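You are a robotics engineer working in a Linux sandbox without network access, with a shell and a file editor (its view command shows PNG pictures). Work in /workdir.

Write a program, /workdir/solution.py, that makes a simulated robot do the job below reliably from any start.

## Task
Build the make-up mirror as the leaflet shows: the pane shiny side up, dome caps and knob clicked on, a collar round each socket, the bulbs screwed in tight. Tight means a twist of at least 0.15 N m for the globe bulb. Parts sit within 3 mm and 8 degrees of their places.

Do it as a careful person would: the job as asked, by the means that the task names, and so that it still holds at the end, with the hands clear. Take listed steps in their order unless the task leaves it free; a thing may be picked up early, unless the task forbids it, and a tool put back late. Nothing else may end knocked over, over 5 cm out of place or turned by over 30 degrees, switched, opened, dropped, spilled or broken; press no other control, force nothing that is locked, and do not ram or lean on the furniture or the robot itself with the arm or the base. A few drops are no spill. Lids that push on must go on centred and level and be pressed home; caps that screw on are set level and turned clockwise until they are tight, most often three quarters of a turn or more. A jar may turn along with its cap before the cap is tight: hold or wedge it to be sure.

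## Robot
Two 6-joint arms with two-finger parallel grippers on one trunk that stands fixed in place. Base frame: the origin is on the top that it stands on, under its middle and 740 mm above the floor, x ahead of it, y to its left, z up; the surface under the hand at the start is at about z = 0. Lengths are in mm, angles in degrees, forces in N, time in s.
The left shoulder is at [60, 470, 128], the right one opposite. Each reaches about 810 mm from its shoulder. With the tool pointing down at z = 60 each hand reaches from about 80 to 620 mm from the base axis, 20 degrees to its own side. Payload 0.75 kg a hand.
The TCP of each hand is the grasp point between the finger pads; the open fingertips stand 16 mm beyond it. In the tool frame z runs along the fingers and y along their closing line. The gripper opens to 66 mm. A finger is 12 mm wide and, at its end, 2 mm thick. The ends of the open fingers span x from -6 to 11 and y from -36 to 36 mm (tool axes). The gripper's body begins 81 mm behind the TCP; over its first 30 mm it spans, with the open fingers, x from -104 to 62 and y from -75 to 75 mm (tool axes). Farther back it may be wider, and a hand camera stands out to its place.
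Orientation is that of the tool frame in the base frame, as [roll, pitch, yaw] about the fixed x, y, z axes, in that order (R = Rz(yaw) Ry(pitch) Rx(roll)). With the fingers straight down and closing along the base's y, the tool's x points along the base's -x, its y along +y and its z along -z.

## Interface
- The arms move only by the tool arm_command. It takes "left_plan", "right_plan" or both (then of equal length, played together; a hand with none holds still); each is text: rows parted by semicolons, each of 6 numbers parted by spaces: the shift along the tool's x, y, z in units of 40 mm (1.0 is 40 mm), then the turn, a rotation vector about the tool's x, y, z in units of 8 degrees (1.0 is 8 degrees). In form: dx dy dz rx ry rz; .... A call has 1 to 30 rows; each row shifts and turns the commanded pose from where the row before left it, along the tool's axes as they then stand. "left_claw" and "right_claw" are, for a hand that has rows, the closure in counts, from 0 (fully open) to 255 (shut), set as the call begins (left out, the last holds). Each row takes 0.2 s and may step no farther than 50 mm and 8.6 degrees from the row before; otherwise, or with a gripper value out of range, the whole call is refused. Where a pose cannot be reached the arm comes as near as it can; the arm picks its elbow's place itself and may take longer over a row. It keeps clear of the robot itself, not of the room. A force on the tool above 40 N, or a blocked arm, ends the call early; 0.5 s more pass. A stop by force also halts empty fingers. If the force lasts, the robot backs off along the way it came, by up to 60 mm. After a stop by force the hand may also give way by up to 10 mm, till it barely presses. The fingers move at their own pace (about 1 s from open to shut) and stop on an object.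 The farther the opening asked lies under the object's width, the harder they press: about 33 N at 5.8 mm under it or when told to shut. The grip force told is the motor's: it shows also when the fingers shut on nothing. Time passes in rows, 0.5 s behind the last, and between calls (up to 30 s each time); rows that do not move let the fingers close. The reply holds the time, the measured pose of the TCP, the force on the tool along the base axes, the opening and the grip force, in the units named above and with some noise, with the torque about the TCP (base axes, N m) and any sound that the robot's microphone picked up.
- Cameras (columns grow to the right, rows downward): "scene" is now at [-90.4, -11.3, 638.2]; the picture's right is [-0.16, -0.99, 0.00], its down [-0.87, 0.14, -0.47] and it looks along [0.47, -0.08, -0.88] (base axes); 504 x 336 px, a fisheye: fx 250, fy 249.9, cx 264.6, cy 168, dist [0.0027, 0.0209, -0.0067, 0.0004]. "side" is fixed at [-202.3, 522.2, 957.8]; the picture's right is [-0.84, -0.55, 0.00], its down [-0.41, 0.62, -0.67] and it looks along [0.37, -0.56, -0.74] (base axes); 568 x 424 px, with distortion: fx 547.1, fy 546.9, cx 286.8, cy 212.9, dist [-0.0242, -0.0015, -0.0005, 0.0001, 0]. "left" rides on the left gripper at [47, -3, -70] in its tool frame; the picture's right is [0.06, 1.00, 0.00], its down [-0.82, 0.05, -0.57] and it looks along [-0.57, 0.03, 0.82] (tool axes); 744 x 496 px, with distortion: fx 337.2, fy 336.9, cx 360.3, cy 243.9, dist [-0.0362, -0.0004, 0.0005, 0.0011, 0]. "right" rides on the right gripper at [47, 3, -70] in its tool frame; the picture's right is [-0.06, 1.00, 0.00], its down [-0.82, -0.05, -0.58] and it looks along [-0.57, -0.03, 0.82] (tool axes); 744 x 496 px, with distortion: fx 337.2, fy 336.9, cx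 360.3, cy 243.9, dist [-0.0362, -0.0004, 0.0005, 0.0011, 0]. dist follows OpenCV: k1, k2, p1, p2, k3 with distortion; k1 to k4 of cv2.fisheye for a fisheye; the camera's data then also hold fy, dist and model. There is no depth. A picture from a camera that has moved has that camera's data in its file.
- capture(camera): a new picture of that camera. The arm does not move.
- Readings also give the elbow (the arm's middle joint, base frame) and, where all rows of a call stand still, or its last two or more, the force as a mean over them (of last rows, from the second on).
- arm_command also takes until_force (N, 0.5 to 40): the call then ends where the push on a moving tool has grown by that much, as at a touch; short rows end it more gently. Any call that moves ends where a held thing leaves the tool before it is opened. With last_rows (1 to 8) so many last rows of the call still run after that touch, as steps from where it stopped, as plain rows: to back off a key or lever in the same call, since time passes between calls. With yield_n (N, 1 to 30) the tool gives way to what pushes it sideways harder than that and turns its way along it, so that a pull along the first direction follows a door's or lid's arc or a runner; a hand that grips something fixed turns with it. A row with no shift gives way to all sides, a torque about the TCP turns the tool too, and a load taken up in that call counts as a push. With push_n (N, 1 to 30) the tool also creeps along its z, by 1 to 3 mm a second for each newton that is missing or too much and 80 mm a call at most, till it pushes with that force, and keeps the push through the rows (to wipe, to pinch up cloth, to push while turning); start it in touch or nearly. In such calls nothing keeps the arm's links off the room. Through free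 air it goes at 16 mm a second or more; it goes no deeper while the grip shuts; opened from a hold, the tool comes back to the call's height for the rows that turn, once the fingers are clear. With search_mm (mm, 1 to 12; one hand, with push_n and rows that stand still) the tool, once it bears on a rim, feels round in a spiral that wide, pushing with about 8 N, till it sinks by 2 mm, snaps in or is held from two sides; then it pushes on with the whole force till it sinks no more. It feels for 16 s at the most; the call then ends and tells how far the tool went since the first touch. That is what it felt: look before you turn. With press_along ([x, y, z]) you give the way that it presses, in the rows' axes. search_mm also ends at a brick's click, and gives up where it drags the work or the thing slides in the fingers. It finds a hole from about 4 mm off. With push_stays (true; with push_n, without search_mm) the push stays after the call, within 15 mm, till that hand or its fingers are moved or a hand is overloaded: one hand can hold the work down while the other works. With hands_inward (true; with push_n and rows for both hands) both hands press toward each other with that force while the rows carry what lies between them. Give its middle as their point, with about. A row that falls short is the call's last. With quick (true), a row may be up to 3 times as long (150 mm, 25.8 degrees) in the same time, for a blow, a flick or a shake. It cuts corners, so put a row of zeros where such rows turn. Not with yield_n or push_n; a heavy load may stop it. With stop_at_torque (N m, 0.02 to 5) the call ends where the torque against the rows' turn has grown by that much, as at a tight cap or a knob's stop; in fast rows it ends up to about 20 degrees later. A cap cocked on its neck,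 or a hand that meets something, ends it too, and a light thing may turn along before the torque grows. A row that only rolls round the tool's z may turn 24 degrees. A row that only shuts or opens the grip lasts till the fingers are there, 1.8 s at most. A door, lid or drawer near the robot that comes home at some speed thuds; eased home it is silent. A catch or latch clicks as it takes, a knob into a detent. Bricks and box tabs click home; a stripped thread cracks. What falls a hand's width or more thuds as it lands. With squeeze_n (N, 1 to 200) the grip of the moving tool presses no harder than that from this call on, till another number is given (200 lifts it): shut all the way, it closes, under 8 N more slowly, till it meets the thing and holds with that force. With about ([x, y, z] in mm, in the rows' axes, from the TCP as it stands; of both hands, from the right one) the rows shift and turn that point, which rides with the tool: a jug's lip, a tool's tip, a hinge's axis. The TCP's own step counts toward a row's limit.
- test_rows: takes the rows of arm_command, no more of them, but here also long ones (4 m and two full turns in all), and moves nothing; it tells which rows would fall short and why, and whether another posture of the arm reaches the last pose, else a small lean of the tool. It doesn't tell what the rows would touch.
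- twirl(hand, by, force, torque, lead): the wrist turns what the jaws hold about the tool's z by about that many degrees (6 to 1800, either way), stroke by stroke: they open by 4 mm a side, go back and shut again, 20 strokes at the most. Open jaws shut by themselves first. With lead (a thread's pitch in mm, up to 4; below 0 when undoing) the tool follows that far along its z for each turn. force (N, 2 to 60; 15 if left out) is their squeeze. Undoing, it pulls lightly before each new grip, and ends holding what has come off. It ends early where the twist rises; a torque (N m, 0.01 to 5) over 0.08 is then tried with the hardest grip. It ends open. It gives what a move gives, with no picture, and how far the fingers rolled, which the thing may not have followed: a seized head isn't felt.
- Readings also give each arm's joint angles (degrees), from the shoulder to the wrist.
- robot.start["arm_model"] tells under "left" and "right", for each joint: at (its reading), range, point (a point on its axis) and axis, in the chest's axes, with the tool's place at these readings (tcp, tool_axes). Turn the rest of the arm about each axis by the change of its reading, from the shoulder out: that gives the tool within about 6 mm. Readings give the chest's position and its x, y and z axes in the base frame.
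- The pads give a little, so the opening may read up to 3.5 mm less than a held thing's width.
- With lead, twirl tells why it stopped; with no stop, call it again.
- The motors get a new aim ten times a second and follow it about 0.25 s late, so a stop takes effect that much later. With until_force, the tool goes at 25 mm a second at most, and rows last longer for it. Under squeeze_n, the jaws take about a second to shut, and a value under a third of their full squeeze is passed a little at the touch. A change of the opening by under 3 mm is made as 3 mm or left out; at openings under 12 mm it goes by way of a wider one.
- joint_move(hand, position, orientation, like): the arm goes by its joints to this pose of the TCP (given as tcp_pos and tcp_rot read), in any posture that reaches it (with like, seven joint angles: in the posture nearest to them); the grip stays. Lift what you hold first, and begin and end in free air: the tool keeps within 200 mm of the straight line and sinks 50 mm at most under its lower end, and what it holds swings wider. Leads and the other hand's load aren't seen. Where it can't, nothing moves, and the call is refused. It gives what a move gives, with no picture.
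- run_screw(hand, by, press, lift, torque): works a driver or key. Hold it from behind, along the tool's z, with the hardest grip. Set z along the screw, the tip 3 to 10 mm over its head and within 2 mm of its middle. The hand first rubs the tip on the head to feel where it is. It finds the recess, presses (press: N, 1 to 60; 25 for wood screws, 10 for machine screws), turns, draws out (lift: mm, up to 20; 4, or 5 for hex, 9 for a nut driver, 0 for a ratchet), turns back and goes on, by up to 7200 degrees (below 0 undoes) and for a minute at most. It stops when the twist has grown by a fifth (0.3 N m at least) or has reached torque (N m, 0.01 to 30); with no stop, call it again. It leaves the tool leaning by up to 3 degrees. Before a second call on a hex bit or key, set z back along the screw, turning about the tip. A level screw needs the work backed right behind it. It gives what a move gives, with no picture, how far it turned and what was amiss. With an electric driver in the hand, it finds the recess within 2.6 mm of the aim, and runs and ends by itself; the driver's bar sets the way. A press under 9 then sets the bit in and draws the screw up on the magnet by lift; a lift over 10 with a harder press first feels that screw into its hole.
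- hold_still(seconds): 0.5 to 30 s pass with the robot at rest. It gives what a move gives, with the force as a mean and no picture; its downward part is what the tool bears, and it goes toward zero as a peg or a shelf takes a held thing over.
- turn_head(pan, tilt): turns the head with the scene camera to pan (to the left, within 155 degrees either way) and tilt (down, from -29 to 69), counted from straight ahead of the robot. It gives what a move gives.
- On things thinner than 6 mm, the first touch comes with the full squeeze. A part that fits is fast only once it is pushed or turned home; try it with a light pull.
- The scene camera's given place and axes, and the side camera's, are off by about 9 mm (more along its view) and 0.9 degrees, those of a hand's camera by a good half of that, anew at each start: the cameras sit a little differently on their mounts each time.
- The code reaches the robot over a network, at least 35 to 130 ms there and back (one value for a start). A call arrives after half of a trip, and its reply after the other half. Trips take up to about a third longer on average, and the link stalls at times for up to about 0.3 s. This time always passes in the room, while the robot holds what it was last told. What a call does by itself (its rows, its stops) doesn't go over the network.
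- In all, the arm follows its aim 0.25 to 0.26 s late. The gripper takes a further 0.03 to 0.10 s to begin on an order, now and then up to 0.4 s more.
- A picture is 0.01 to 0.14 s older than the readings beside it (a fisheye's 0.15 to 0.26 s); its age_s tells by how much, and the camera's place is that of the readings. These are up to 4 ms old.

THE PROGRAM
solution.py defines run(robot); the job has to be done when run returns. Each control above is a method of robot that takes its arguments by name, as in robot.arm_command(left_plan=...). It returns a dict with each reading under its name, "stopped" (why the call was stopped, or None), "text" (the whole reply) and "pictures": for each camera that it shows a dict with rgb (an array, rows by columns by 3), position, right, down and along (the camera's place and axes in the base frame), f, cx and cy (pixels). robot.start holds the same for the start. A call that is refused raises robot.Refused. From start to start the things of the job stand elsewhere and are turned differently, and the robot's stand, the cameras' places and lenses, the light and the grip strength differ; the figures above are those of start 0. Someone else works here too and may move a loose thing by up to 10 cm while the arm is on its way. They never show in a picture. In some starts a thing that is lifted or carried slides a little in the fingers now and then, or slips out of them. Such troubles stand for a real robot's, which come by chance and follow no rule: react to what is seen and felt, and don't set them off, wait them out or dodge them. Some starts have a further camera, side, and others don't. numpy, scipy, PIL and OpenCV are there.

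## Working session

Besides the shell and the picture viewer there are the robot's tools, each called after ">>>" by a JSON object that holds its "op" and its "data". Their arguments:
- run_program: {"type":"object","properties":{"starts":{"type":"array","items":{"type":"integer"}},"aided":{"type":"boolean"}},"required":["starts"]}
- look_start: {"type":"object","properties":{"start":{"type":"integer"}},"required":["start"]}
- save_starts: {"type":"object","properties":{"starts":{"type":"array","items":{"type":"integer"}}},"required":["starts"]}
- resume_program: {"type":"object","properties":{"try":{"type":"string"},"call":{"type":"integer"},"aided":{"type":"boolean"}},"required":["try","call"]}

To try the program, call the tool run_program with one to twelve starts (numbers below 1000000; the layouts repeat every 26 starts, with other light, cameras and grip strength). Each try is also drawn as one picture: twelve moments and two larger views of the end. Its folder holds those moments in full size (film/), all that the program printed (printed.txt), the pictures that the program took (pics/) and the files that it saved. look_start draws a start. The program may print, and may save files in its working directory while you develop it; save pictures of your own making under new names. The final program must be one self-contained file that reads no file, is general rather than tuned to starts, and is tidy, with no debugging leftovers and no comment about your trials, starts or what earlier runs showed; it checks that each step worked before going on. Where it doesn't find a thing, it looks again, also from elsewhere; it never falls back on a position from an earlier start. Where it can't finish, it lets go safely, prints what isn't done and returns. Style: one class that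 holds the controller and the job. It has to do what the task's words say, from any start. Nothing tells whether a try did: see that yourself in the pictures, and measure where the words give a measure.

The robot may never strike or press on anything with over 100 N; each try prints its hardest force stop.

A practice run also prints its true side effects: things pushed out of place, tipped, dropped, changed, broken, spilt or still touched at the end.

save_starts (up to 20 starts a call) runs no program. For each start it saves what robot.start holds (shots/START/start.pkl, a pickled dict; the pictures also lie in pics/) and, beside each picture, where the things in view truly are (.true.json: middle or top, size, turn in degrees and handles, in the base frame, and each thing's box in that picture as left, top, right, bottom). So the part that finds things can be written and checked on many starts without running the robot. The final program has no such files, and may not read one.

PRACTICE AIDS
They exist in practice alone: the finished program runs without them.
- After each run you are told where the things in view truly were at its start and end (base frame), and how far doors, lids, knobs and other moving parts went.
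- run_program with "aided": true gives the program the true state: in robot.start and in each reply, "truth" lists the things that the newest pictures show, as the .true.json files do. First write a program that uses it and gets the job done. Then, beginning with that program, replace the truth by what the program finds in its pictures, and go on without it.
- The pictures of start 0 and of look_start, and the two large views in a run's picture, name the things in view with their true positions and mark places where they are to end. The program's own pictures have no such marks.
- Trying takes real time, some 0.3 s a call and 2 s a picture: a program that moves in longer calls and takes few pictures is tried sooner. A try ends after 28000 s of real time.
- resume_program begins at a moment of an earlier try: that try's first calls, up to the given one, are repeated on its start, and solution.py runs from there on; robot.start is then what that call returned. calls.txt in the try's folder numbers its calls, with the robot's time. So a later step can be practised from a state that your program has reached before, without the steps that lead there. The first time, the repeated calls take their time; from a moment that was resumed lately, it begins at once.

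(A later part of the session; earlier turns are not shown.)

>>> {"op": "run_program", "data": {"starts": [70,148,174,112,113,114,115,116,117,118,119,120]}}

```text
start 70: the program ran to its end; ended at 1371 s after 749 calls; force stops 0; side effects: none; picture: runs/033_start70/film.png
truly, at the start (base frame, mm): mirror frame middle [320.0, 17.0, 31.0], turned -86.0 degrees; mirror pane middle [426.0, 322.0, 33.0], turned -98.0 degrees; socket collar middle [274.0, -241.0, 8.0], turned -168.0 degrees; socket collar middle [127.0, -321.0, 8.0], turned -85.0 degrees; socket collar middle [421.0, -534.0, 8.0], turned -86.0 degrees; socket collar middle [194.0, -440.0, 8.0], turned 46.0 degrees; socket collar middle [-26.0, -342.0, 8.0], turned 135.0 degrees; socket collar middle [218.0, -218.0, 8.0], turned -19.0 degrees; dome cap middle [167.0, 254.0, 8.0], turned -86.0 degrees; dome cap middle [237.0, 234.0, 8.0], turned 70.0 degrees; dome cap middle [439.0, 419.0, 8.0], turned -160.0 degrees; dimmer knob middle [89.0, 68.0, 9.0], turned 44.0 degrees; globe bulb middle [0.0, -132.0, 18.0], turned -123.0 degrees; globe bulb middle [201.0, -332.0, 18.0], turned 178.0 degrees; globe bulb middle [315.0, -519.0, 18.0], turned 81.0 degrees; globe bulb middle [417.0, -246.0, 48.0], turned -90.0 degrees
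truly, at the end (base frame, mm): mirror frame middle [320.0, 18.0, 31.0], turned -86.0 degrees; mirror pane middle [338.0, 19.0, 51.0], turned -86.0 degrees; socket collar middle [330.0, -112.0, 40.0], turned -155.0 degrees; socket collar middle [232.0, 142.0, 40.0], turned -176.0 degrees; socket collar middle [250.0, -117.0, 40.0], turned -5.0 degrees; socket collar middle [311.0, 148.0, 40.0], turned -63.0 degrees; socket collar middle [391.0, 152.0, 40.0], turned 26.0 degrees; socket collar middle [410.0, -106.0, 40.0], turned -30.0 degrees; dome cap middle [272.0, -52.0, 61.0], turned -96.0 degrees; dome cap middle [263.0, 80.0, 61.0], turned 60.0 degrees; dome cap middle [405.0, 90.0, 61.0], turned 160.0 degrees; dimmer knob middle [223.0, 11.0, 44.0], turned 33.0 degrees; globe bulb middle [391.0, 153.0, 74.0], turned -144.0 degrees; globe bulb middle [409.0, -107.0, 74.0], turned -130.0 degrees; globe bulb middle [250.0, -118.0, 74.0], turned -119.0 degrees; globe bulb middle [330.0, -112.0, 74.0], turned -70.0 degrees
[c223] the collar is no longer where it was
[c318] the right camera cannot be brought to look at [ -36. -326.    8.]
[c749] The mirror is built.

start 148: the program ran to its end; ended at 1382 s after 733 calls; force stops 0; side effects: none; picture: runs/033_start148/film.png
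truly, at the start (base frame, mm): mirror frame middle [320.0, 17.0, 31.0], turned -86.0 degrees; mirror pane middle [426.0, 322.0, 33.0], turned -98.0 degrees; socket collar middle [274.0, -241.0, 8.0], turned -168.0 degrees; socket collar middle [127.0, -321.0, 8.0], turned -85.0 degrees; socket collar middle [421.0, -534.0, 8.0], turned -86.0 degrees; socket collar middle [194.0, -440.0, 8.0], turned 46.0 degrees; socket collar middle [-26.0, -342.0, 8.0], turned 135.0 degrees; socket collar middle [218.0, -218.0, 8.0], turned -19.0 degrees; dome cap middle [167.0, 254.0, 8.0], turned -86.0 degrees; dome cap middle [237.0, 234.0, 8.0], turned 70.0 degrees; dome cap middle [250.0, 358.0, 8.0], turned -163.0 degrees; dome cap middle [439.0, 419.0, 8.0], turned -160.0 degrees; dimmer knob middle [89.0, 68.0, 9.0], turned 44.0 degrees; globe bulb middle [0.0, -132.0, 18.0], turned -123.0 degrees; globe bulb middle [201.0, -332.0, 18.0], turned 178.0 degrees; globe bulb middle [315.0, -519.0, 18.0], turned 81.0 degrees
truly, at the end (base frame, mm): mirror frame middle [320.0, 17.0, 31.0], turned -86.0 degrees; mirror pane middle [338.0, 20.0, 51.0], turned -86.0 degrees; socket collar middle [250.0, -117.0, 40.0], turned -149.0 degrees; socket collar middle [232.0, 142.0, 40.0], turned 175.0 degrees; socket collar middle [329.0, -112.0, 40.0], turned -15.0 degrees; socket collar middle [312.0, 148.0, 40.0], turned -63.0 degrees; socket collar middle [391.0, 153.0, 40.0], turned 14.0 degrees; socket collar middle [409.0, -107.0, 40.0], turned -40.0 degrees; dome cap middle [272.0, -52.0, 61.0], turned -96.0 degrees; dome cap middle [263.0, 80.0, 61.0], turned 59.0 degrees; dome cap middle [414.0, -42.0, 61.0], turned -160.0 degrees; dome cap middle [404.0, 89.0, 61.0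], turned 159.0 degrees; dimmer knob middle [222.0, 11.0, 44.0], turned 33.0 degrees; globe bulb middle [391.0, 153.0, 74.0], turned -130.0 degrees; globe bulb middle [311.0, 147.0, 74.0], turned -118.0 degrees; globe bulb middle [249.0, -118.0, 74.0], turned -111.0 degrees
[c150] the left arm was stopped: stopped in row 10 (left hand): the held thing left the tool; the
[c311] the right camera cannot be brought to look at [ -49. -324.    8.]
[c733] The mirror is built.

start 174: the program ran to its end; ended at 1547 s after 834 calls; force stops 0; side effects: none; picture: runs/033_start174/film.png
truly, at the start (base frame, mm): mirror frame middle [320.0, 17.0, 31.0], turned -86.0 degrees; mirror pane middle [426.0, 322.0, 33.0], turned -98.0 degrees; socket collar middle [274.0, -241.0, 8.0], turned -168.0 degrees; socket collar middle [127.0, -321.0, 8.0], turned -85.0 degrees; socket collar middle [421.0, -534.0, 8.0], turned -86.0 degrees; socket collar middle [194.0, -440.0, 8.0], turned 46.0 degrees; socket collar middle [-26.0, -342.0, 8.0], turned 135.0 degrees; socket collar middle [218.0, -218.0, 8.0], turned -19.0 degrees; dome cap middle [167.0, 254.0, 8.0], turned -86.0 degrees; dome cap middle [237.0, 234.0, 8.0], turned 70.0 degrees; dome cap middle [250.0, 358.0, 8.0], turned -163.0 degrees; dome cap middle [439.0, 419.0, 8.0], turned -160.0 degrees; dimmer knob middle [89.0, 68.0, 9.0], turned 44.0 degrees; globe bulb middle [0.0, -132.0, 18.0], turned -123.0 degrees; globe bulb middle [201.0, -332.0, 18.0], turned 178.0 degrees; globe bulb middle [315.0, -519.0, 18.0], turned 81.0 degrees
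truly, at the end (base frame, mm): mirror frame middle [320.0, 17.0, 31.0], turned -86.0 degrees; mirror pane middle [338.0, 19.0, 51.0], turned -86.0 degrees; socket collar middle [409.0, -106.0, 40.0], turned 172.0 degrees; socket collar middle [232.0, 142.0, 40.0], turned 175.0 degrees; socket collar middle [329.0, -112.0, 40.0], turned -15.0 degrees; socket collar middle [312.0, 148.0, 40.0], turned -59.0 degrees; socket collar middle [391.0, 153.0, 40.0], turned 77.0 degrees; socket collar middle [250.0, -117.0, 40.0], turned -20.0 degrees; dome cap middle [263.0, 79.0, 61.0], turned 75.0 degrees; dome cap middle [272.0, -52.0, 61.0], turned 156.0 degrees; dome cap middle [405.0, 89.0, 61.0], turned 171.0 degrees; dimmer knob middle [223.0, 10.0, 44.0], turned 33.0 degrees; globe bulb middle [391.0, 152.0, 74.0], turned -141.0 degrees; globe bulb middle [409.0, -107.0, 74.0], turned -127.0 degrees; globe bulb middle [329.0, -112.0, 74.0], turned -125.0 degrees; globe bulb middle [250.0, -118.0, 74.0], turned -56.0 degrees
[c107] the left arm was stopped: stopped in row 6 (left hand): the held thing left the tool; the 
[c133] the left arm stays 3 mm off its goal
[c143] the left arm stays 3 mm off its goal
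[c432] the right camera cannot be brought to look at [  -2. -359.    7.]
[c435] the collar is no longer where it was
[c438] the right camera cannot be brought to look at [  -2. -359.    7.]
[c758] the bulb is no longer where it was
[c834] The mirror is built.

start 112: the program ran to its end; ended at 1549 s after 838 calls; force stops 0; side effects: none; picture: runs/033_start112/film.png
truly, at the start (base frame, mm): mirror frame middle [345.0, 150.0, 31.0], turned -90.0 degrees; mirror pane middle [394.0, 491.0, 33.0], turned -70.0 degrees; socket collar middle [298.0, -87.0, 8.0], turned 121.0 degrees; socket collar middle [282.0, -233.0, 8.0], turned 3.0 degrees; socket collar middle [289.0, -161.0, 8.0], turned 139.0 degrees; socket collar middle [132.0, -161.0, 8.0], turned -93.0 degrees; socket collar middle [329.0, -381.0, 8.0], turned -170.0 degrees; socket collar middle [259.0, -345.0, 8.0], turned -130.0 degrees; dome cap middle [158.0, 220.0, 8.0], turned 128.0 degrees; dome cap middle [156.0, 259.0, 8.0], turned -104.0 degrees; dome cap middle [188.0, 403.0, 8.0], turned -50.0 degrees; dome cap middle [242.0, 449.0, 8.0], turned -156.0 degrees; dimmer knob middle [172.0, 170.0, 9.0], turned 73.0 degrees; globe bulb middle [532.0, -133.0, 18.0], turned -91.0 degrees; globe bulb middle [135.0, 15.0, 18.0], turned 109.0 degrees; globe bulb middle [400.0, -316.0, 18.0], turned 5.0 degrees
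truly, at the end (base frame, mm): mirror frame middle [344.0, 151.0, 31.0], turned -90.0 degrees; mirror pane middle [362.0, 151.0, 51.0], turned -90.0 degrees; socket collar middle [265.0, 21.0, 40.0], turned 121.0 degrees; socket collar middle [425.0, 22.0, 40.0], turned 174.0 degrees; socket collar middle [345.0, 21.0, 40.0], turned 139.0 degrees; socket collar middle [425.0, 281.0, 40.0], turned -113.0 degrees; socket collar middle [345.0, 281.0, 40.0], turned -49.0 degrees; socket collar middle [264.0, 281.0, 40.0], turned -32.0 degrees; dome cap middle [292.0, 85.0, 61.0], turned 165.0 degrees; dome cap middle [291.0, 217.0, 61.0], turned -85.0 degrees; dome cap middle [434.0, 85.0, 61.0], turned 140.0 degrees; dome cap middle [433.0, 217.0, 61.0], turned -155.0 degrees; dimmer knob middle [246.0, 151.0, 44.0], turned 83.0 degrees; globe bulb middle [264.0, 281.0, 74.0], turned -4.0 degrees; globe bulb middle [345.0, 21.0, 74.0], turned -110.0 degrees; globe bulb middle [344.0, 281.0, 74.0], turned -42.0 degrees
[c109] the dome cap is no longer where it was
[c838] The mirror is built.

start 113: the program ran to its end; ended at 1283 s after 694 calls; force stops 0; side effects: none; picture: runs/033_start113/film.png
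truly, at the start (base frame, mm): mirror frame middle [346.0, -27.0, 31.0], turned -88.0 degrees; mirror pane middle [369.0, 302.0, 33.0], turned -79.0 degrees; socket collar middle [161.0, -153.0, 8.0], turned -11.0 degrees; socket collar middle [239.0, -293.0, 8.0], turned 127.0 degrees; socket collar middle [232.0, -508.0, 8.0], turned -91.0 degrees; socket collar middle [103.0, -217.0, 8.0], turned -122.0 degrees; socket collar middle [83.0, -334.0, 8.0], turned -155.0 degrees; socket collar middle [320.0, -502.0, 8.0], turned 50.0 degrees; dome cap middle [228.0, 296.0, 8.0], turned 85.0 degrees; dome cap middle [132.0, 132.0, 8.0], turned 131.0 degrees; dome cap middle [44.0, 122.0, 8.0], turned -154.0 degrees; dome cap middle [183.0, 98.0, 8.0], turned -102.0 degrees; dimmer knob middle [202.0, 382.0, 9.0], turned 53.0 degrees; globe bulb middle [589.0, -399.0, 18.0], turned -180.0 degrees; globe bulb middle [393.0, -370.0, 48.0], turned -90.0 degrees; globe bulb middle [417.0, -555.0, 18.0], turned -132.0 degrees
truly, at the end (base frame, mm): mirror frame middle [346.0, -27.0, 31.0], turned -89.0 degrees; mirror pane middle [363.0, -26.0, 51.0], turned -89.0 degrees; socket collar middle [429.0, -156.0, 40.0], turned -41.0 degrees; socket collar middle [269.0, -159.0, 40.0], turned 137.0 degrees; socket collar middle [343.0, 102.0, 40.0], turned -170.0 degrees; socket collar middle [262.0, 100.0, 40.0], turned 126.0 degrees; socket collar middle [423.0, 105.0, 40.0], turned 28.0 degrees; socket collar middle [349.0, -157.0, 40.0], turned 100.0 degrees; dome cap middle [291.0, 37.0, 61.0], turned 65.0 degrees; dome cap middle [294.0, -94.0, 61.0], turned -99.0 degrees; dome cap middle [436.0, -91.0, 61.0], turned -63.0 degrees; dome cap middle [433.0, 41.0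, 61.0], turned 7.0 degrees; dimmer knob middle [248.0, -30.0, 44.0], turned 53.0 degrees; globe bulb middle [423.0, 105.0, 74.0], turned -97.0 degrees; globe bulb middle [269.0, -159.0, 74.0], turned -48.0 degrees; globe bulb middle [343.0, 103.0, 74.0], turned -114.0 degrees
[c285] the collar is no longer where it was
[c694] The mirror is built.

start 114: the program ran to its end; ended at 1399 s after 745 calls; force stops 0; side effects: none; picture: runs/033_start114/film.png
truly, at the start (base frame, mm): mirror frame middle [317.0, 181.0, 31.0], turned -90.0 degrees; mirror pane middle [467.0, 465.0, 33.0], turned -88.0 degrees; socket collar middle [311.0, -171.0, 8.0], turned -109.0 degrees; socket collar middle [138.0, -3.0, 8.0], turned -16.0 degrees; socket collar middle [175.0, -334.0, 8.0], turned -139.0 degrees; socket collar middle [291.0, -101.0, 8.0], turned 135.0 degrees; socket collar middle [500.0, -15.0, 8.0], turned 76.0 degrees; socket collar middle [141.0, -85.0, 8.0], turned 126.0 degrees; dome cap middle [98.0, 172.0, 8.0], turned -18.0 degrees; dome cap middle [504.0, 361.0, 8.0], turned -56.0 degrees; dome cap middle [461.0, 614.0, 8.0], turned 147.0 degrees; dome cap middle [382.0, 603.0, 8.0], turned 176.0 degrees; dimmer knob middle [141.0, 298.0, 9.0], turned 82.0 degrees; globe bulb middle [393.0, -96.0, 48.0], turned -90.0 degrees; globe bulb middle [269.0, -255.0, 18.0], turned -158.0 degrees; globe bulb middle [691.0, -275.0, 18.0], turned -6.0 degrees
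truly, at the end (base frame, mm): mirror frame middle [317.0, 181.0, 31.0], turned -90.0 degrees; mirror pane middle [336.0, 182.0, 51.0], turned -90.0 degrees; socket collar middle [237.0, 51.0, 40.0], turned -128.0 degrees; socket collar middle [237.0, 311.0, 40.0], turned -76.0 degrees; socket collar middle [398.0, 311.0, 40.0], turned 10.0 degrees; socket collar middle [317.0, 52.0, 40.0], turned 156.0 degrees; socket collar middle [318.0, 311.0, 40.0], turned 97.0 degrees; socket collar middle [398.0, 51.0, 40.0], turned -13.0 degrees; dome cap middle [264.0, 115.0, 61.0], turned -48.0 degrees; dome cap middle [406.0, 247.0, 61.0], turned -77.0 degrees; dome cap middle [406.0, 115.0, 61.0], turned 87.0 degrees; dome cap middle [264.0, 247.0, 61.0], turned 86.0 degrees; dimmer knob middle [219.0, 181.0, 44.0], turned 102.0 degrees; globe bulb middle [397.0, 51.0, 74.0], turned -72.0 degrees; globe bulb middle [317.0, 51.0, 74.0], turned -115.0 degrees; globe bulb middle [237.0, 51.0, 74.0], turned -91.0 degrees
[c160] the dome cap is no longer where it was
[c686] the bulb cannot be laid down here
[c745] The mirror is built.

start 115: the program ran to its end; ended at 1364 s after 715 calls; force stops 0; side effects: none; picture: runs/033_start115/film.png
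truly, at the start (base frame, mm): mirror frame middle [298.0, 9.0, 31.0], turned -8.0 degrees; mirror pane middle [436.0, 373.0, 33.0], turned -99.0 degrees; socket collar middle [310.0, -219.0, 8.0], turned 19.0 degrees; socket collar middle [174.0, -345.0, 8.0], turned -22.0 degrees; socket collar middle [236.0, -288.0, 8.0], turned 22.0 degrees; socket collar middle [233.0, -197.0, 8.0], turned 40.0 degrees; socket collar middle [532.0, -347.0, 8.0], turned 160.0 degrees; socket collar middle [239.0, -459.0, 8.0], turned -90.0 degrees; dome cap middle [453.0, 191.0, 8.0], turned 17.0 degrees; dome cap middle [241.0, 195.0, 8.0], turned -152.0 degrees; dome cap middle [198.0, 253.0, 8.0], turned -32.0 degrees; dome cap middle [150.0, 325.0, 8.0], turned -105.0 degrees; dimmer knob middle [295.0, 455.0, 9.0], turned 22.0 degrees; globe bulb middle [431.0, -473.0, 18.0], turned -78.0 degrees; globe bulb middle [385.0, -268.0, 48.0], turned -91.0 degrees; globe bulb middle [554.0, -436.0, 18.0], turned 52.0 degrees
truly, at the end (base frame, mm): mirror frame middle [298.0, 9.0, 31.0], turned -8.0 degrees; mirror pane middle [301.0, 27.0, 51.0], turned 172.0 degrees; socket collar middle [415.0, -88.0, 40.0], turned 22.0 degrees; socket collar middle [427.0, -9.0, 40.0], turned 79.0 degrees; socket collar middle [437.0, 69.0, 40.0], turned -138.0 degrees; socket collar middle [169.0, 28.0, 40.0], turned 2.0 degrees; socket collar middle [158.0, -51.0, 40.0], turned -169.0 degrees; socket collar middle [180.0, 106.0, 40.0], turned -170.0 degrees; dome cap middle [376.0, 88.0, 61.0], turned -3.0 degrees; dome cap middle [245.0, 107.0, 61.0], turned -162.0 degrees; dome cap middle [225.0, -34.0, 61.0], turned 57.0 degrees; dome cap middle [356.0, -53.0, 61.0], turned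 92.0 degrees; dimmer knob middle [284.0, -88.0, 44.0], turned 81.0 degrees; globe bulb middle [438.0, 70.0, 74.0], turned -123.0 degrees; globe bulb middle [158.0, -52.0, 74.0], turned -48.0 degrees; globe bulb middle [180.0, 107.0, 74.0], turned -66.0 degrees
[c715] The mirror is built.

start 116: the program ran to its end; ended at 1427 s after 794 calls; force stops 0; side effects: none; picture: runs/033_start116/film.png
truly, at the start (base frame, mm): mirror frame middle [337.0, 148.0, 31.0], turned -91.0 degrees; mirror pane middle [462.0, 492.0, 33.0], turned -93.0 degrees; socket collar middle [215.0, -182.0, 8.0], turned 159.0 degrees; socket collar middle [686.0, -235.0, 8.0], turned 117.0 degrees; socket collar middle [315.0, -168.0, 8.0], turned 105.0 degrees; socket collar middle [370.0, -350.0, 8.0], turned 3.0 degrees; socket collar middle [128.0, 33.0, 8.0], turned -120.0 degrees; socket collar middle [310.0, -110.0, 8.0], turned -101.0 degrees; dome cap middle [327.0, 466.0, 8.0], turned 37.0 degrees; dome cap middle [265.0, 477.0, 8.0], turned -94.0 degrees; dome cap middle [220.0, 539.0, 8.0], turned -11.0 degrees; dome cap middle [486.0, 359.0, 8.0], turned -60.0 degrees; dimmer knob middle [335.0, 398.0, 9.0], turned -31.0 degrees; globe bulb middle [393.0, -96.0, 48.0], turned -90.0 degrees; globe bulb middle [83.0, -268.0, 18.0], turned -167.0 degrees; globe bulb middle [266.0, -356.0, 18.0], turned 12.0 degrees
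truly, at the end (base frame, mm): mirror frame middle [337.0, 148.0, 31.0], turned -90.0 degrees; mirror pane middle [356.0, 149.0, 51.0], turned -90.0 degrees; socket collar middle [416.0, 18.0, 40.0], turned 150.0 degrees; socket collar middle [258.0, 278.0, 40.0], turned -23.0 degrees; socket collar middle [256.0, 18.0, 40.0], turned 125.0 degrees; socket collar middle [419.0, 278.0, 40.0], turned 103.0 degrees; socket collar middle [338.0, 278.0, 40.0], turned -110.0 degrees; socket collar middle [336.0, 19.0, 40.0], turned -91.0 degrees; dome cap middle [285.0, 214.0, 61.0], turned -27.0 degrees; dome cap middle [427.0, 213.0, 61.0], turned -134.0 degrees; dome cap middle [426.0, 81.0, 61.0], turned -160.0 degrees; dome cap middle [284.0, 82.0, 61.0], turned -75.0 degrees; dimmer knob middle [239.0, 149.0, 44.0], turned -81.0 degrees; globe bulb middle [416.0, 17.0, 74.0], turned -78.0 degrees; globe bulb middle [418.0, 277.0, 74.0], turned -54.0 degrees; globe bulb middle [258.0, 279.0, 74.0], turned -47.0 degrees
[c121] the left arm stays 2 mm off its goal
[c133] the left arm stays 2 mm off its goal
[c144] the dome cap is no longer where it was
[c794] The mirror is built.

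start 117: the program ran to its end; ended at 1452 s after 762 calls; force stops 0; side effects: none; picture: runs/033_start117/film.png
truly, at the start (base frame, mm): mirror frame middle [302.0, 98.0, 31.0], turned 83.0 degrees; mirror pane middle [336.0, 396.0, 33.0], turned -90.0 degrees; socket collar middle [70.0, -257.0, 8.0], turned -156.0 degrees; socket collar middle [107.0, -125.0, 8.0], turned -130.0 degrees; socket collar middle [260.0, -436.0, 8.0], turned -133.0 degrees; socket collar middle [74.0, -337.0, 8.0], turned 21.0 degrees; socket collar middle [276.0, -165.0, 8.0], turned 22.0 degrees; socket collar middle [117.0, -195.0, 8.0], turned -102.0 degrees; dome cap middle [194.0, 402.0, 8.0], turned -57.0 degrees; dome cap middle [123.0, 266.0, 8.0], turned -79.0 degrees; dome cap middle [73.0, 112.0, 8.0], turned -133.0 degrees; dome cap middle [223.0, 524.0, 8.0], turned 120.0 degrees; dimmer knob middle [22.0, 340.0, 9.0], turned -4.0 degrees; globe bulb middle [591.0, -227.0, 18.0], turned 20.0 degrees; globe bulb middle [193.0, -168.0, 18.0], turned 105.0 degrees; globe bulb middle [563.0, -371.0, 18.0], turned -47.0 degrees
truly, at the end (base frame, mm): mirror frame middle [302.0, 99.0, 31.0], turned 82.0 degrees; mirror pane middle [284.0, 102.0, 51.0], turned -98.0 degrees; socket collar middle [320.0, 227.0, 40.0], turned 155.0 degrees; socket collar middle [400.0, 216.0, 40.0], turned -160.0 degrees; socket collar middle [364.0, -41.0, 40.0], turned -73.0 degrees; socket collar middle [240.0, 238.0, 40.0], turned -50.0 degrees; socket collar middle [285.0, -31.0, 40.0], turned 53.0 degrees; socket collar middle [205.0, -19.0, 40.0], turned -142.0 degrees; dome cap middle [205.0, 45.0, 61.0], turned -77.0 degrees; dome cap middle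 [223.0, 176.0, 61.0], turned -50.0 degrees; dome cap middle [346.0, 26.0, 61.0], turned -33.0 degrees; dome cap middle [364.0, 157.0, 61.0], turned 90.0 degrees; dimmer knob middle [399.0, 86.0, 44.0], turned 80.0 degrees; globe bulb middle [320.0, 228.0, 74.0], turned -122.0 degrees; globe bulb middle [240.0, 238.0, 74.0], turned -92.0 degrees; globe bulb middle [285.0, -30.0, 74.0], turned -94.0 degrees
[c189] the knob cannot be laid down here
[c363] the collar is no longer where it was
[c762] The mirror is built.

start 118: the program ran to its end; ended at 1576 s after 893 calls; force stops 0; side effects: none; picture: runs/033_start118/film.png
truly, at the start (base frame, mm): mirror frame middle [375.0, 165.0, 31.0], turned 99.0 degrees; mirror pane middle [507.0, 475.0, 33.0], turned -82.0 degrees; socket collar middle [315.0, -112.0, 8.0], turned 137.0 degrees; socket collar middle [551.0, -113.0, 8.0], turned 166.0 degrees; socket collar middle [162.0, -256.0, 8.0], turned -99.0 degrees; socket collar middle [432.0, -353.0, 8.0], turned 45.0 degrees; socket collar middle [149.0, -179.0, 8.0], turned -122.0 degrees; socket collar middle [177.0, -22.0, 8.0], turned 163.0 degrees; dome cap middle [319.0, 665.0, 8.0], turned -173.0 degrees; dome cap middle [117.0, 252.0, 8.0], turned -29.0 degrees; dome cap middle [108.0, 95.0, 8.0], turned 158.0 degrees; dome cap middle [297.0, 430.0, 8.0], turned 155.0 degrees; dimmer knob middle [303.0, 577.0, 9.0], turned 173.0 degrees; globe bulb middle [606.0, -251.0, 18.0], turned -89.0 degrees; globe bulb middle [230.0, -140.0, 18.0], turned -76.0 degrees; globe bulb middle [310.0, -255.0, 18.0], turned -79.0 degrees
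truly, at the end (base frame, mm): mirror frame middle [375.0, 166.0, 31.0], turned 99.0 degrees; mirror pane middle [356.0, 163.0, 51.0], turned -81.0 degrees; socket collar middle [396.0, 38.0, 40.0], turned 5.0 degrees; socket collar middle [275.0, 282.0, 40.0], turned -105.0 degrees; socket collar middle [354.0, 294.0, 40.0], turned -7.0 degrees; socket collar middle [317.0, 25.0, 40.0], turned 95.0 degrees; socket collar middle [433.0, 306.0, 40.0], turned -157.0 degrees; socket collar middle [475.0, 50.0, 40.0], turned -121.0 degrees; dome cap middle [416.0, 239.0, 61.0], turned 116.0 degrees; dome cap middle [297.0, 86.0, 61.0], turned 21.0 degrees; dome cap middle [437.0, 109.0, 61.0], turned -93.0 degrees; dome cap middle [276.0, 217.0, 61.0], turned 123.0 degrees; dimmer knob middle [471.0, 181.0, 44.0], turned 153.0 degrees; globe bulb middle [433.0, 307.0, 74.0], turned -53.0 degrees; globe bulb middle [275.0, 281.0, 74.0], turned -49.0 degrees; globe bulb middle [474.0, 50.0, 74.0], turned -124.0 degrees
[c88] the dome cap is no longer where it was
[c893] The mirror is built.

start 119: the program ran to its end; ended at 1385 s after 751 calls; force stops 0; side effects: none; picture: runs/033_start119/film.png
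truly, at the start (base frame, mm): mirror frame middle [292.0, 30.0, 31.0], turned 178.0 degrees; mirror pane middle [431.0, 407.0, 33.0], turned -67.0 degrees; socket collar middle [290.0, -316.0, 8.0], turned -72.0 degrees; socket collar middle [652.0, -247.0, 8.0], turned -86.0 degrees; socket collar middle [147.0, -327.0, 8.0], turned -170.0 degrees; socket collar middle [242.0, -180.0, 8.0], turned 169.0 degrees; socket collar middle [323.0, -169.0, 8.0], turned 111.0 degrees; socket collar middle [558.0, -324.0, 8.0], turned 119.0 degrees; dome cap middle [457.0, 225.0, 8.0], turned -50.0 degrees; dome cap middle [153.0, 277.0, 8.0], turned 2.0 degrees; dome cap middle [313.0, 236.0, 8.0], turned -167.0 degrees; dimmer knob middle [75.0, 149.0, 9.0], turned -95.0 degrees; globe bulb middle [138.0, -173.0, 18.0], turned 23.0 degrees; globe bulb middle [393.0, -270.0, 48.0], turned -90.0 degrees; globe bulb middle [288.0, -469.0, 18.0], turned -52.0 degrees; globe bulb middle [548.0, -257.0, 18.0], turned 87.0 degrees
truly, at the end (base frame, mm): mirror frame middle [292.0, 31.0, 31.0], turned 178.0 degrees; mirror pane middle [292.0, 13.0, 51.0], turned 178.0 degrees; socket collar middle [162.0, 35.0, 40.0], turned -84.0 degrees; socket collar middle [164.0, 114.0, 40.0], turned 32.0 degrees; socket collar middle [424.0, 107.0, 40.0], turned -20.0 degrees; socket collar middle [422.0, 27.0, 40.0], turned -40.0 degrees; socket collar middle [159.0, -45.0, 40.0], turned 123.0 degrees; socket collar middle [419.0, -53.0, 40.0], turned -160.0 degrees; dome cap middle [355.0, -60.0, 61.0], turned 82.0 degrees; dome cap middle [359.0, 82.0, 61.0], turned -70.0 degrees; dome cap middle [223.0, -56.0, 61.0], turned 122.0 degrees; dome cap middle [227.0, 85.0, 61.0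], turned 175.0 degrees; dimmer knob middle [294.0, 128.0, 44.0], turned -48.0 degrees; globe bulb middle [424.0, 107.0, 74.0], turned -135.0 degrees; globe bulb middle [159.0, -46.0, 74.0], turned -64.0 degrees; globe bulb middle [164.0, 114.0, 74.0], turned -64.0 degrees
[c751] The mirror is built.

start 120: the program ran to its end; ended at 1671 s after 904 calls; force stops 0; side effects: none; picture: runs/033_start120/film.png
truly, at the start (base frame, mm): mirror frame middle [380.0, 166.0, 31.0], turned -93.0 degrees; mirror pane middle [441.0, 489.0, 33.0], turned -85.0 degrees; socket collar middle [263.0, -78.0, 8.0], turned 168.0 degrees; socket collar middle [56.0, -244.0, 8.0], turned -129.0 degrees; socket collar middle [242.0, -337.0, 8.0], turned -179.0 degrees; socket collar middle [439.0, -315.0, 8.0], turned -40.0 degrees; socket collar middle [157.0, -36.0, 8.0], turned 124.0 degrees; socket collar middle [255.0, -224.0, 8.0], turned -82.0 degrees; dome cap middle [92.0, 221.0, 8.0], turned 82.0 degrees; dome cap middle [237.0, 397.0, 8.0], turned 79.0 degrees; dome cap middle [150.0, 570.0, 8.0], turned -179.0 degrees; dome cap middle [154.0, 201.0, 8.0], turned -145.0 degrees; dimmer knob middle [137.0, 312.0, 9.0], turned 133.0 degrees; globe bulb middle [349.0, -355.0, 18.0], turned -16.0 degrees; globe bulb middle [592.0, -97.0, 18.0], turned 90.0 degrees; globe bulb middle [321.0, -210.0, 18.0], turned -99.0 degrees
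truly, at the end (base frame, mm): mirror frame middle [379.0, 167.0, 31.0], turned -93.0 degrees; mirror pane middle [397.0, 167.0, 51.0], turned -93.0 degrees; socket collar middle [372.0, 37.0, 40.0], turned -162.0 degrees; socket collar middle [306.0, 300.0, 40.0], turned -170.0 degrees; socket collar middle [386.0, 296.0, 40.0], turned -67.0 degrees; socket collar middle [292.0, 42.0, 40.0], turned 60.0 degrees; socket collar middle [451.0, 32.0, 40.0], turned -35.0 degrees; socket collar middle [466.0, 292.0, 40.0], turned 17.0 degrees; dome cap middle [471.0, 228.0, 62.0], turned -147.0 degrees; dome cap middle [322.0, 104.0, 61.0], turned 52.0 degrees; dome cap middle [464.0, 96.0, 61.0], turned -90.0 degrees; dome cap middle [329.0, 235.0, 61.0], turned -144.0 degrees; dimmer knob middle [281.0, 172.0, 44.0], turned 152.0 degrees; globe bulb middle [386.0, 297.0, 74.0], turned -45.0 degrees; globe bulb middle [466.0, 292.0, 74.0], turned -64.0 degrees; globe bulb middle [372.0, 37.0, 74.0], turned -121.0 degrees
[c904] The mirror is built.
```

```bash
cd /workdir; ls runs/033_start120 | head -20; grep -n -i "snap\|click" runs/033_start120/trace.txt | head -20; cat dev/tr.sh; cat dev/tail.py exp/full.py
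```

```text
calls.txt
film
film.png
log.pkl
pics
printed.txt
solution.py
step0.ck
step1.ck
step2.ck
step3.ck
step4.ck
step5.ck
step6.ck
trace.txt
46:[202 c114] click True [ 0.03 -0.05 53.83]
60:[256 c147] click True [ 0.28  0.16 52.98]
72:[299 c171] click False [-1.63  0.81 50.81]
76:[321 c187] click False [478.26 235.9   86.07]
82:[344 c203] click False [484.26 238.26  86.06]
95:[384 c226] click True [-0.2   0.19 53.03]
107:[422 c250] click True [ 0.68 -0.05 34.46]
#!/bin/bash
# tr.sh run from to [exclude]
X=${4:-settle\\|roll\\|search}
awk -v a=$2 -v b=$3 '{split($2,c,"[c\\]]"); if (c[2]+0>=a && c[2]+0<=b) print}' /workdir/runs/$1/trace.txt | grep -v "^\[[0-9]* c[0-9]*\] \($X\)" | sed 's/the \(right\|left\) tool went since the first touch//; s/stopped in row//; s/  */ /g; s/^\[[0-9]* /[/' | cut -c1-${W:-125}
import pickle, time as _time, traceback, os
np.set_printoptions(precision=2, suppress=True, linewidth=200)
cv2.setNumThreads(1)
class Rec:
    def __init__(s, robot):
        s.r = robot; s.start = robot.start; s.Refused = robot.Refused; s.n = 0; s.time = robot.start['time']; s.pics = 0
        s.f = open('log.pkl', 'wb'); s.dump(('start', {}, robot.start))
    def dump(s, e):
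        n, k, r = e; r = dict(r)
        if r.get('pictures'): r['pictures'] = {c: dict(p, rgb=cv2.imencode('.png', p['rgb'], [cv2.IMWRITE_PNG_COMPRESSION, 1])[1] if n == 'start' else None) for c, p in r['pictures'].items()}
        pickle.dump((n, k, r), s.f); s.f.flush()
    def __getattr__(s, n):
        f = getattr(s.r, n)
        def g(**k):
            try: r = f(**k)
            except s.Refused as e:
                s.dump((n, k, dict(refused=str(e)))); raise
            s.n += 1; s.time = r.get('time', s.time); s.pics += n == 'capture'; s.last = r; s.dump((n, k, r)); return r
        return g
def state(b):
    d = {k: v for k, v in vars(b).items() if k != 'robot'}
    return d
def checkpoint(b, name, log=None):
    class P(pickle.Pickler):
        def persistent_id(s, o):
            for i, k in enumerate(KINDS):
                if o is k: return i
    P(open(name + '.ck', 'wb')).dump(state(b)); log('checkpoint', name) if log else say(b, 'checkpoint', name)
def restore(b, path):
    class U(pickle.Unpickler):
        def persistent_load(s, i): return KINDS[i]
    vars(b).update(U(open(path, 'rb')).load())
def say(b, *a):
    print('[%d c%d p%d]' % (b.robot.time, b.robot.n, b.robot.pics), *a, flush=True)
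def parts(b):
    return ' '.join('%s(%.0f,%.0f,%.0f%s)' % (p.kind.name[:4], *p.pose[:3, 3], '|%.0f' % lean_of(p.pose) if lean_of(p.pose) > 1 else '') for p in sorted(b.loose, key=lambda p: p.kind.name))
def brief(b, arm, r):
    import re
    t = [l for l in r['text'].split('\n') if not re.match(r'(left|right)[_ ](tcp|force|ft|grip|grasp|joint|elbow|mean)|chest|head|time', l)]
    return 'F %s w %.1f %s' % (np.array(r.get(arm.name + '_mean force', r[arm.name + '_force'])), arm.width, ' '.join(t)[:260])
def where(b, arm, seat):
    return carry(b.tool(arm), arm.held.grip[:3, 3]) - b.on_frame(arm.held.kind.seats[seat])
def resumed(robot, path):
    b = object.__new__(MirrorBuilder); restore(b, '/workdir/runs/' + path + '.ck'); b.robot = Rec(robot)
    b.left, b.right = b.arms
    b.read(robot.start if 'left_tcp_pos' in robot.start else robot.hold_still(seconds=0.5)); return b
class Abort(Exception): pass
MAX_TROUBLES = [14, 2600]
def traced(b):
    """Write a trace of the steps into trace.txt; print only troubles."""
    global print
    import builtins
    T = open('trace.txt', 'w'); B = MirrorBuilder
    def log(*a): builtins.print('[%d c%d]' % (b.robot.time, b.robot.n), *a, file=T, flush=True)
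    told = {}
    def print(*a, **k):
        log('!!', *a); key = str(a[0])[:40]; told[key] = told.get(key, 0) + 1
        if told[key] <= 2: builtins.print('[c%d]' % b.robot.n, *[str(x)[:90] for x in a], flush=True)
        if sum(told.values()) > MAX_TROUBLES[0] or b.robot.time > MAX_TROUBLES[1]: checkpoint(b, 'abort', log); raise Abort()
    def wrap(name, text):
        f = getattr(B, name)
        def g(s, *a, **k):
            r = f(s, *a, **k)
            try: log(name, text(r, *a, **k))
            except Exception as e: log(name, 'log error', repr(e))
            return r
        setattr(B, name, g)
    def rel(arm):
        p = b.load_pose(arm)[:3, 3]
        if arm.held.kind is None: return p
        d = [p - b.on_frame(x) for x in arm.held.kind.seats]; return min(d, key=norm)
    tl = lambda T_: 180 - lean_of(T_)
    wrap('plan', lambda r, kind: 'none' if r is None else '%s %s at %s lean %.0f tilt %.0f cost %.1f %s' % (kind.name, r.grasp.arm.name, r.grasp.part.pose[:3, 3].round(), lean_of(r.grasp.part.pose), tl(r.grasp.tool), r.cost, 'relay %s' % r.lay.place.pose[:3, 3] if r.lay else ''))
    wrap('drag_out', lambda r, kind: parts(b)); wrap('glance', lambda r, arm, p, d, *a, **k: '%s %s' % (d, parts(b) if d < 300 else ''))
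    wrap('pick', lambda r, g: '%s w %.1f' % (r, g.arm.width))
    wrap('measure_grip', lambda r, arm, v: '%s %s' % (arm.held.grip[:3, 3], arm.held.grip[:3, 2]))
    wrap('measure_frame', lambda r, *a: '%s %.2f' % (r[:3, 3], bearing(r[:3, 0])))
    wrap('track', lambda r, v, kind, *a: 'n %d share %.2f z %.1f lean %.1f' % (r.count, r.share, r.pose[2, 3], lean_of(r.pose)))
    wrap('settle', lambda r, arm, goal, point, *a: carry(b.tool(arm), point) - carry(goal, point))
    wrap('press', lambda r, arm, f, n, **k: '%s %s %s %s' % (f, k or '', rel(arm) if arm.held else b.tool(arm)[:3, 3], brief(b, arm, r)))
    wrap('click', lambda r, arm, p: '%s %s' % (b.snapped, rel(arm) if arm.held else b.tool(arm)[:3, 3]))
    wrap('measure_globe', lambda r, arm, part: '%s h %.1f' % (r - b.on_frame(SOCKETS[part.seat]), part.height))
    wrap('roll', lambda r, arm, *a, **k: '%.0f %s tz %.2f' % (arm.q[5], r['stopped'] and r['stopped'][:50], r[arm.name + '_ft_torque'][2]))
    wrap('tighten', lambda r, arm: '%s %.1f %s' % (r, arm.q[5], b.robot.last[arm.name + '_ft_torque']))
    wrap('screwing_stance', lambda r, part: '%s seat %d cost %.1f %d..%d' % (r.arm.name, part.seat, r.cost, r.least, r.most))
    wrap('inspect', lambda r, arm, v, part: '%s %d done %s' % (part.kind.name, part.seat, part.done))
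    wrap('insert', lambda r, arm, place: 'DONE seat %d' % place.seat); wrap('screw_in', lambda r, part: 'DONE')
    wrap('find_frame_again', lambda r, arm: '%s %.1f' % (b.frame[:3, 3], bearing(b.frame[:3, 0])))
    wrap('find_pane', lambda r: '%s %.1f' % (b.pane[:3, 3], bearing(b.pane[:3, 0])))
    wrap('pane_plan', lambda h: 'side %.0f t %.0f slew %d flip %d turn %d tilt %d c %.1f' % (bearing(h.edge[:3, 0]), inv(h.edge)[1, 3], h.slew, h.flip, h.turn, h.tilt, h.cost))
    wrap('take_pane', lambda r, h: 'w %.1f' % h.arm.width)
    wrap('measure_pane', lambda r, arm, v: 'grip change %s far holes %s F %s' % (untwist(inv(arm.held.hold.grip) @ arm.held.grip), np.array([h_ - s_ for h_ in carry(r, np.c_[HOLES, np.zeros(4)]) for s_ in [min((b.on_frame(x) for x in STUDS), key=lambda s_: norm(s_ - h_))] if h_[2] < r[2, 3]]).ravel(), b.robot.last.get(arm.name + '_force')))
    wrap('inspect_pane', lambda r: 'DONE')
    wrap('search', lambda r, *a: parts(b)); wrap('prepare', lambda r: parts(b))
    wrap('calibrate', lambda r, arm: '%s %s %s' % (arm.name, untwist(inv(arm.shoulder) @ arm.base), arm.offset))
    f = B.persist; count = [0]
    def persist(s, *a, **k):
        checkpoint(b, 'step%d' % count[0], log); count[0] += 1
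        return f(s, *a, **k)
    B.persist = persist
    return log
def run(robot):
    b = MirrorBuilder(Rec(robot)); traced(b)
    try: b.build()
    except Abort: pass
    except Exception: traceback.print_exc()
```

View /workdir/runs/033_start120/film.png

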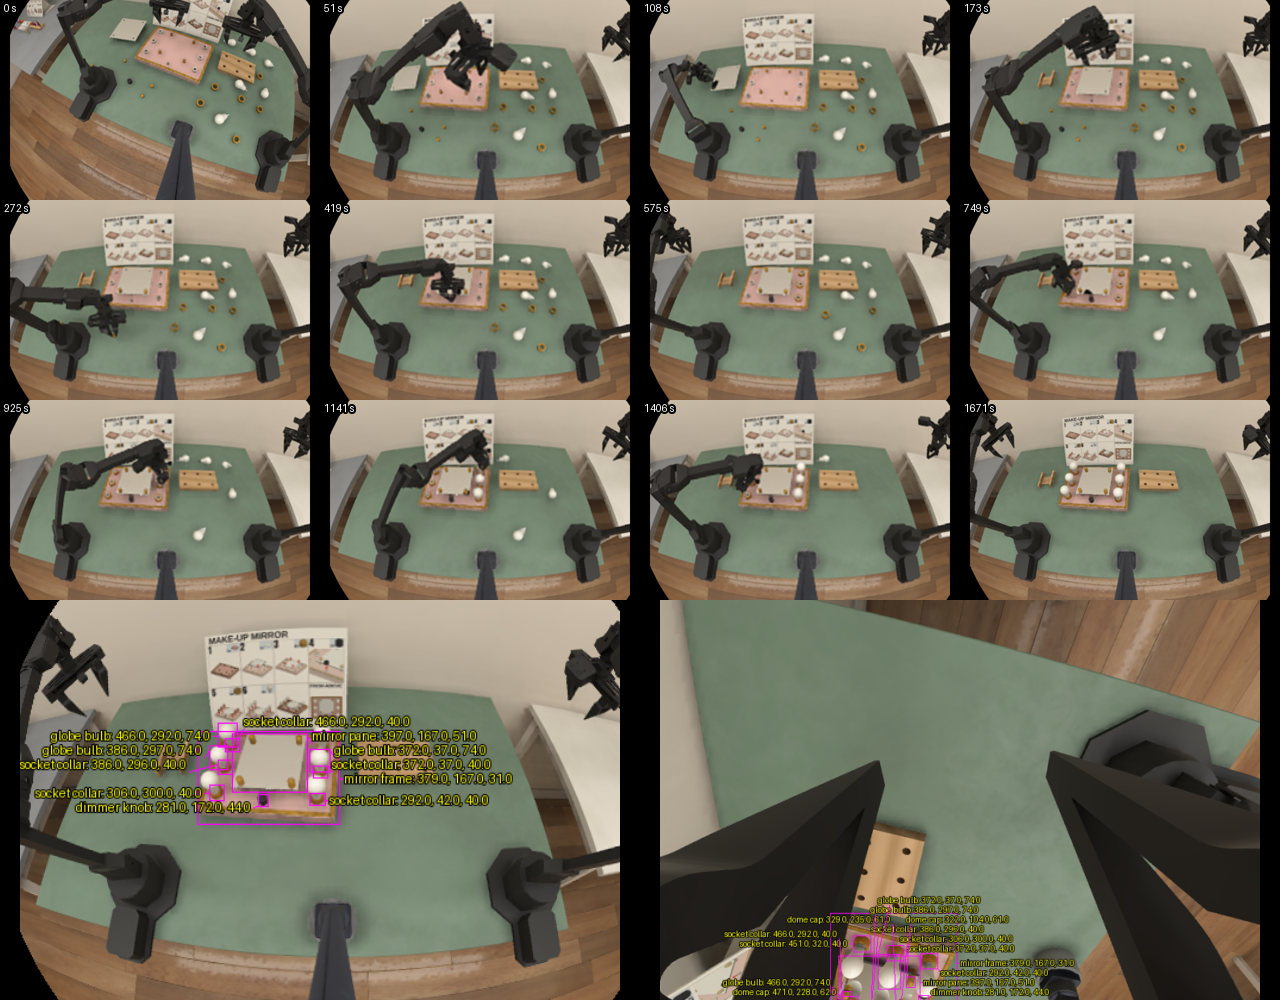

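```bash
cd /workdir/dev; W=260 ./tr.sh 033_start120 148 208 "zzz"; cat b4.py; grep -c "click False" ../runs/03*/trace.txt | grep -v ":0"
```

```text
[c149] insert DONE seat 2
[c149] plan dome cap left at [103. 227. -0.] lean 0 tilt 16 cost 2.9 
[c152] settle [ 0.57 -0.26 -0.11]
[c154] settle [-0.28 -0.24 0.73]
[c156] pick True w 16.6
[c158] track n 33 share 0.80 z 79.3 lean 2.5
[c158] measure_grip [-1.02 0.32 22.99] [ 0.31 -0. -0.95]
[c158] measure_frame [390.27 170.36 0.35] -93.67
[c165] settle [-0.28 -0.18 0.34]
[c167] press 3 [-0.15 0.24 57.55] F [-0.5 0.53 6.88] w 16.6 
[c168] press 4 [-0.45 0.34 57.15] F [-1.04 0.77 8.05] w 16.6 
[c171] click False [-1.63 0.81 50.81]
[c174] measure_frame [390.56 170.44 0.82] -93.65
[c179] settle [ 0.42 -0.24 0.12]
[c180] press 3 [478.37 236.31 86.57] F [ 6.84 -4.28 1.94] w 0.0 
[c187] click False [478.26 235.9 86.07]
[c188] inspect dome cap 1 done False
[c188] insert DONE seat 1
[c190] measure_frame [390.1 169.99 0.29] -93.66
[c195] settle [ 0.05 -0.14 -0.16]
[c196] press 3 [484.65 238.05 88.96] F [ 0.6 -0.35 1.35] w 0.0 
[c203] click False [484.26 238.26 86.06]
[c204] inspect dome cap 1 done False
[c206] measure_frame [389.89 170.29 0.56] -93.73
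[c206] inspect dome cap 1 done True
[c206] plan dome cap left at [164. 576. -0.] lean 0 tilt 32 cost 4.4 
from replay import *
import re
L=load(sys.argv[1])
for n in range(int(sys.argv[2]),int(sys.argv[3])):
    name,k,r=L[n]
    if name!='arm_command': print(n,name); continue
    a='left' if 'left_plan' in k else 'right'
    rows=np.array([[float(x) for x in row.split()] for row in k[a+'_plan'].split(';')])
    t=[l for l in r['text'].split('\n') if not re.match(r'(left|right)[_ ](tcp|force|ft|grip|grasp|joint|elbow|mean)|chest|head|time',l)]
    print(n,len(rows),(rows.sum(0)[:3]*40).round(1),{x:y for x,y in k.items() if 'plan' not in x and x!='press_along'},r[a+'_tcp_pos'],r[a+'_force'],r[a+'_gripper_width'],' '.join(t)[:170])
../runs/031_start98/trace.txt:1
../runs/032_start101/trace.txt:1
../runs/033_start120/trace.txt:3
```

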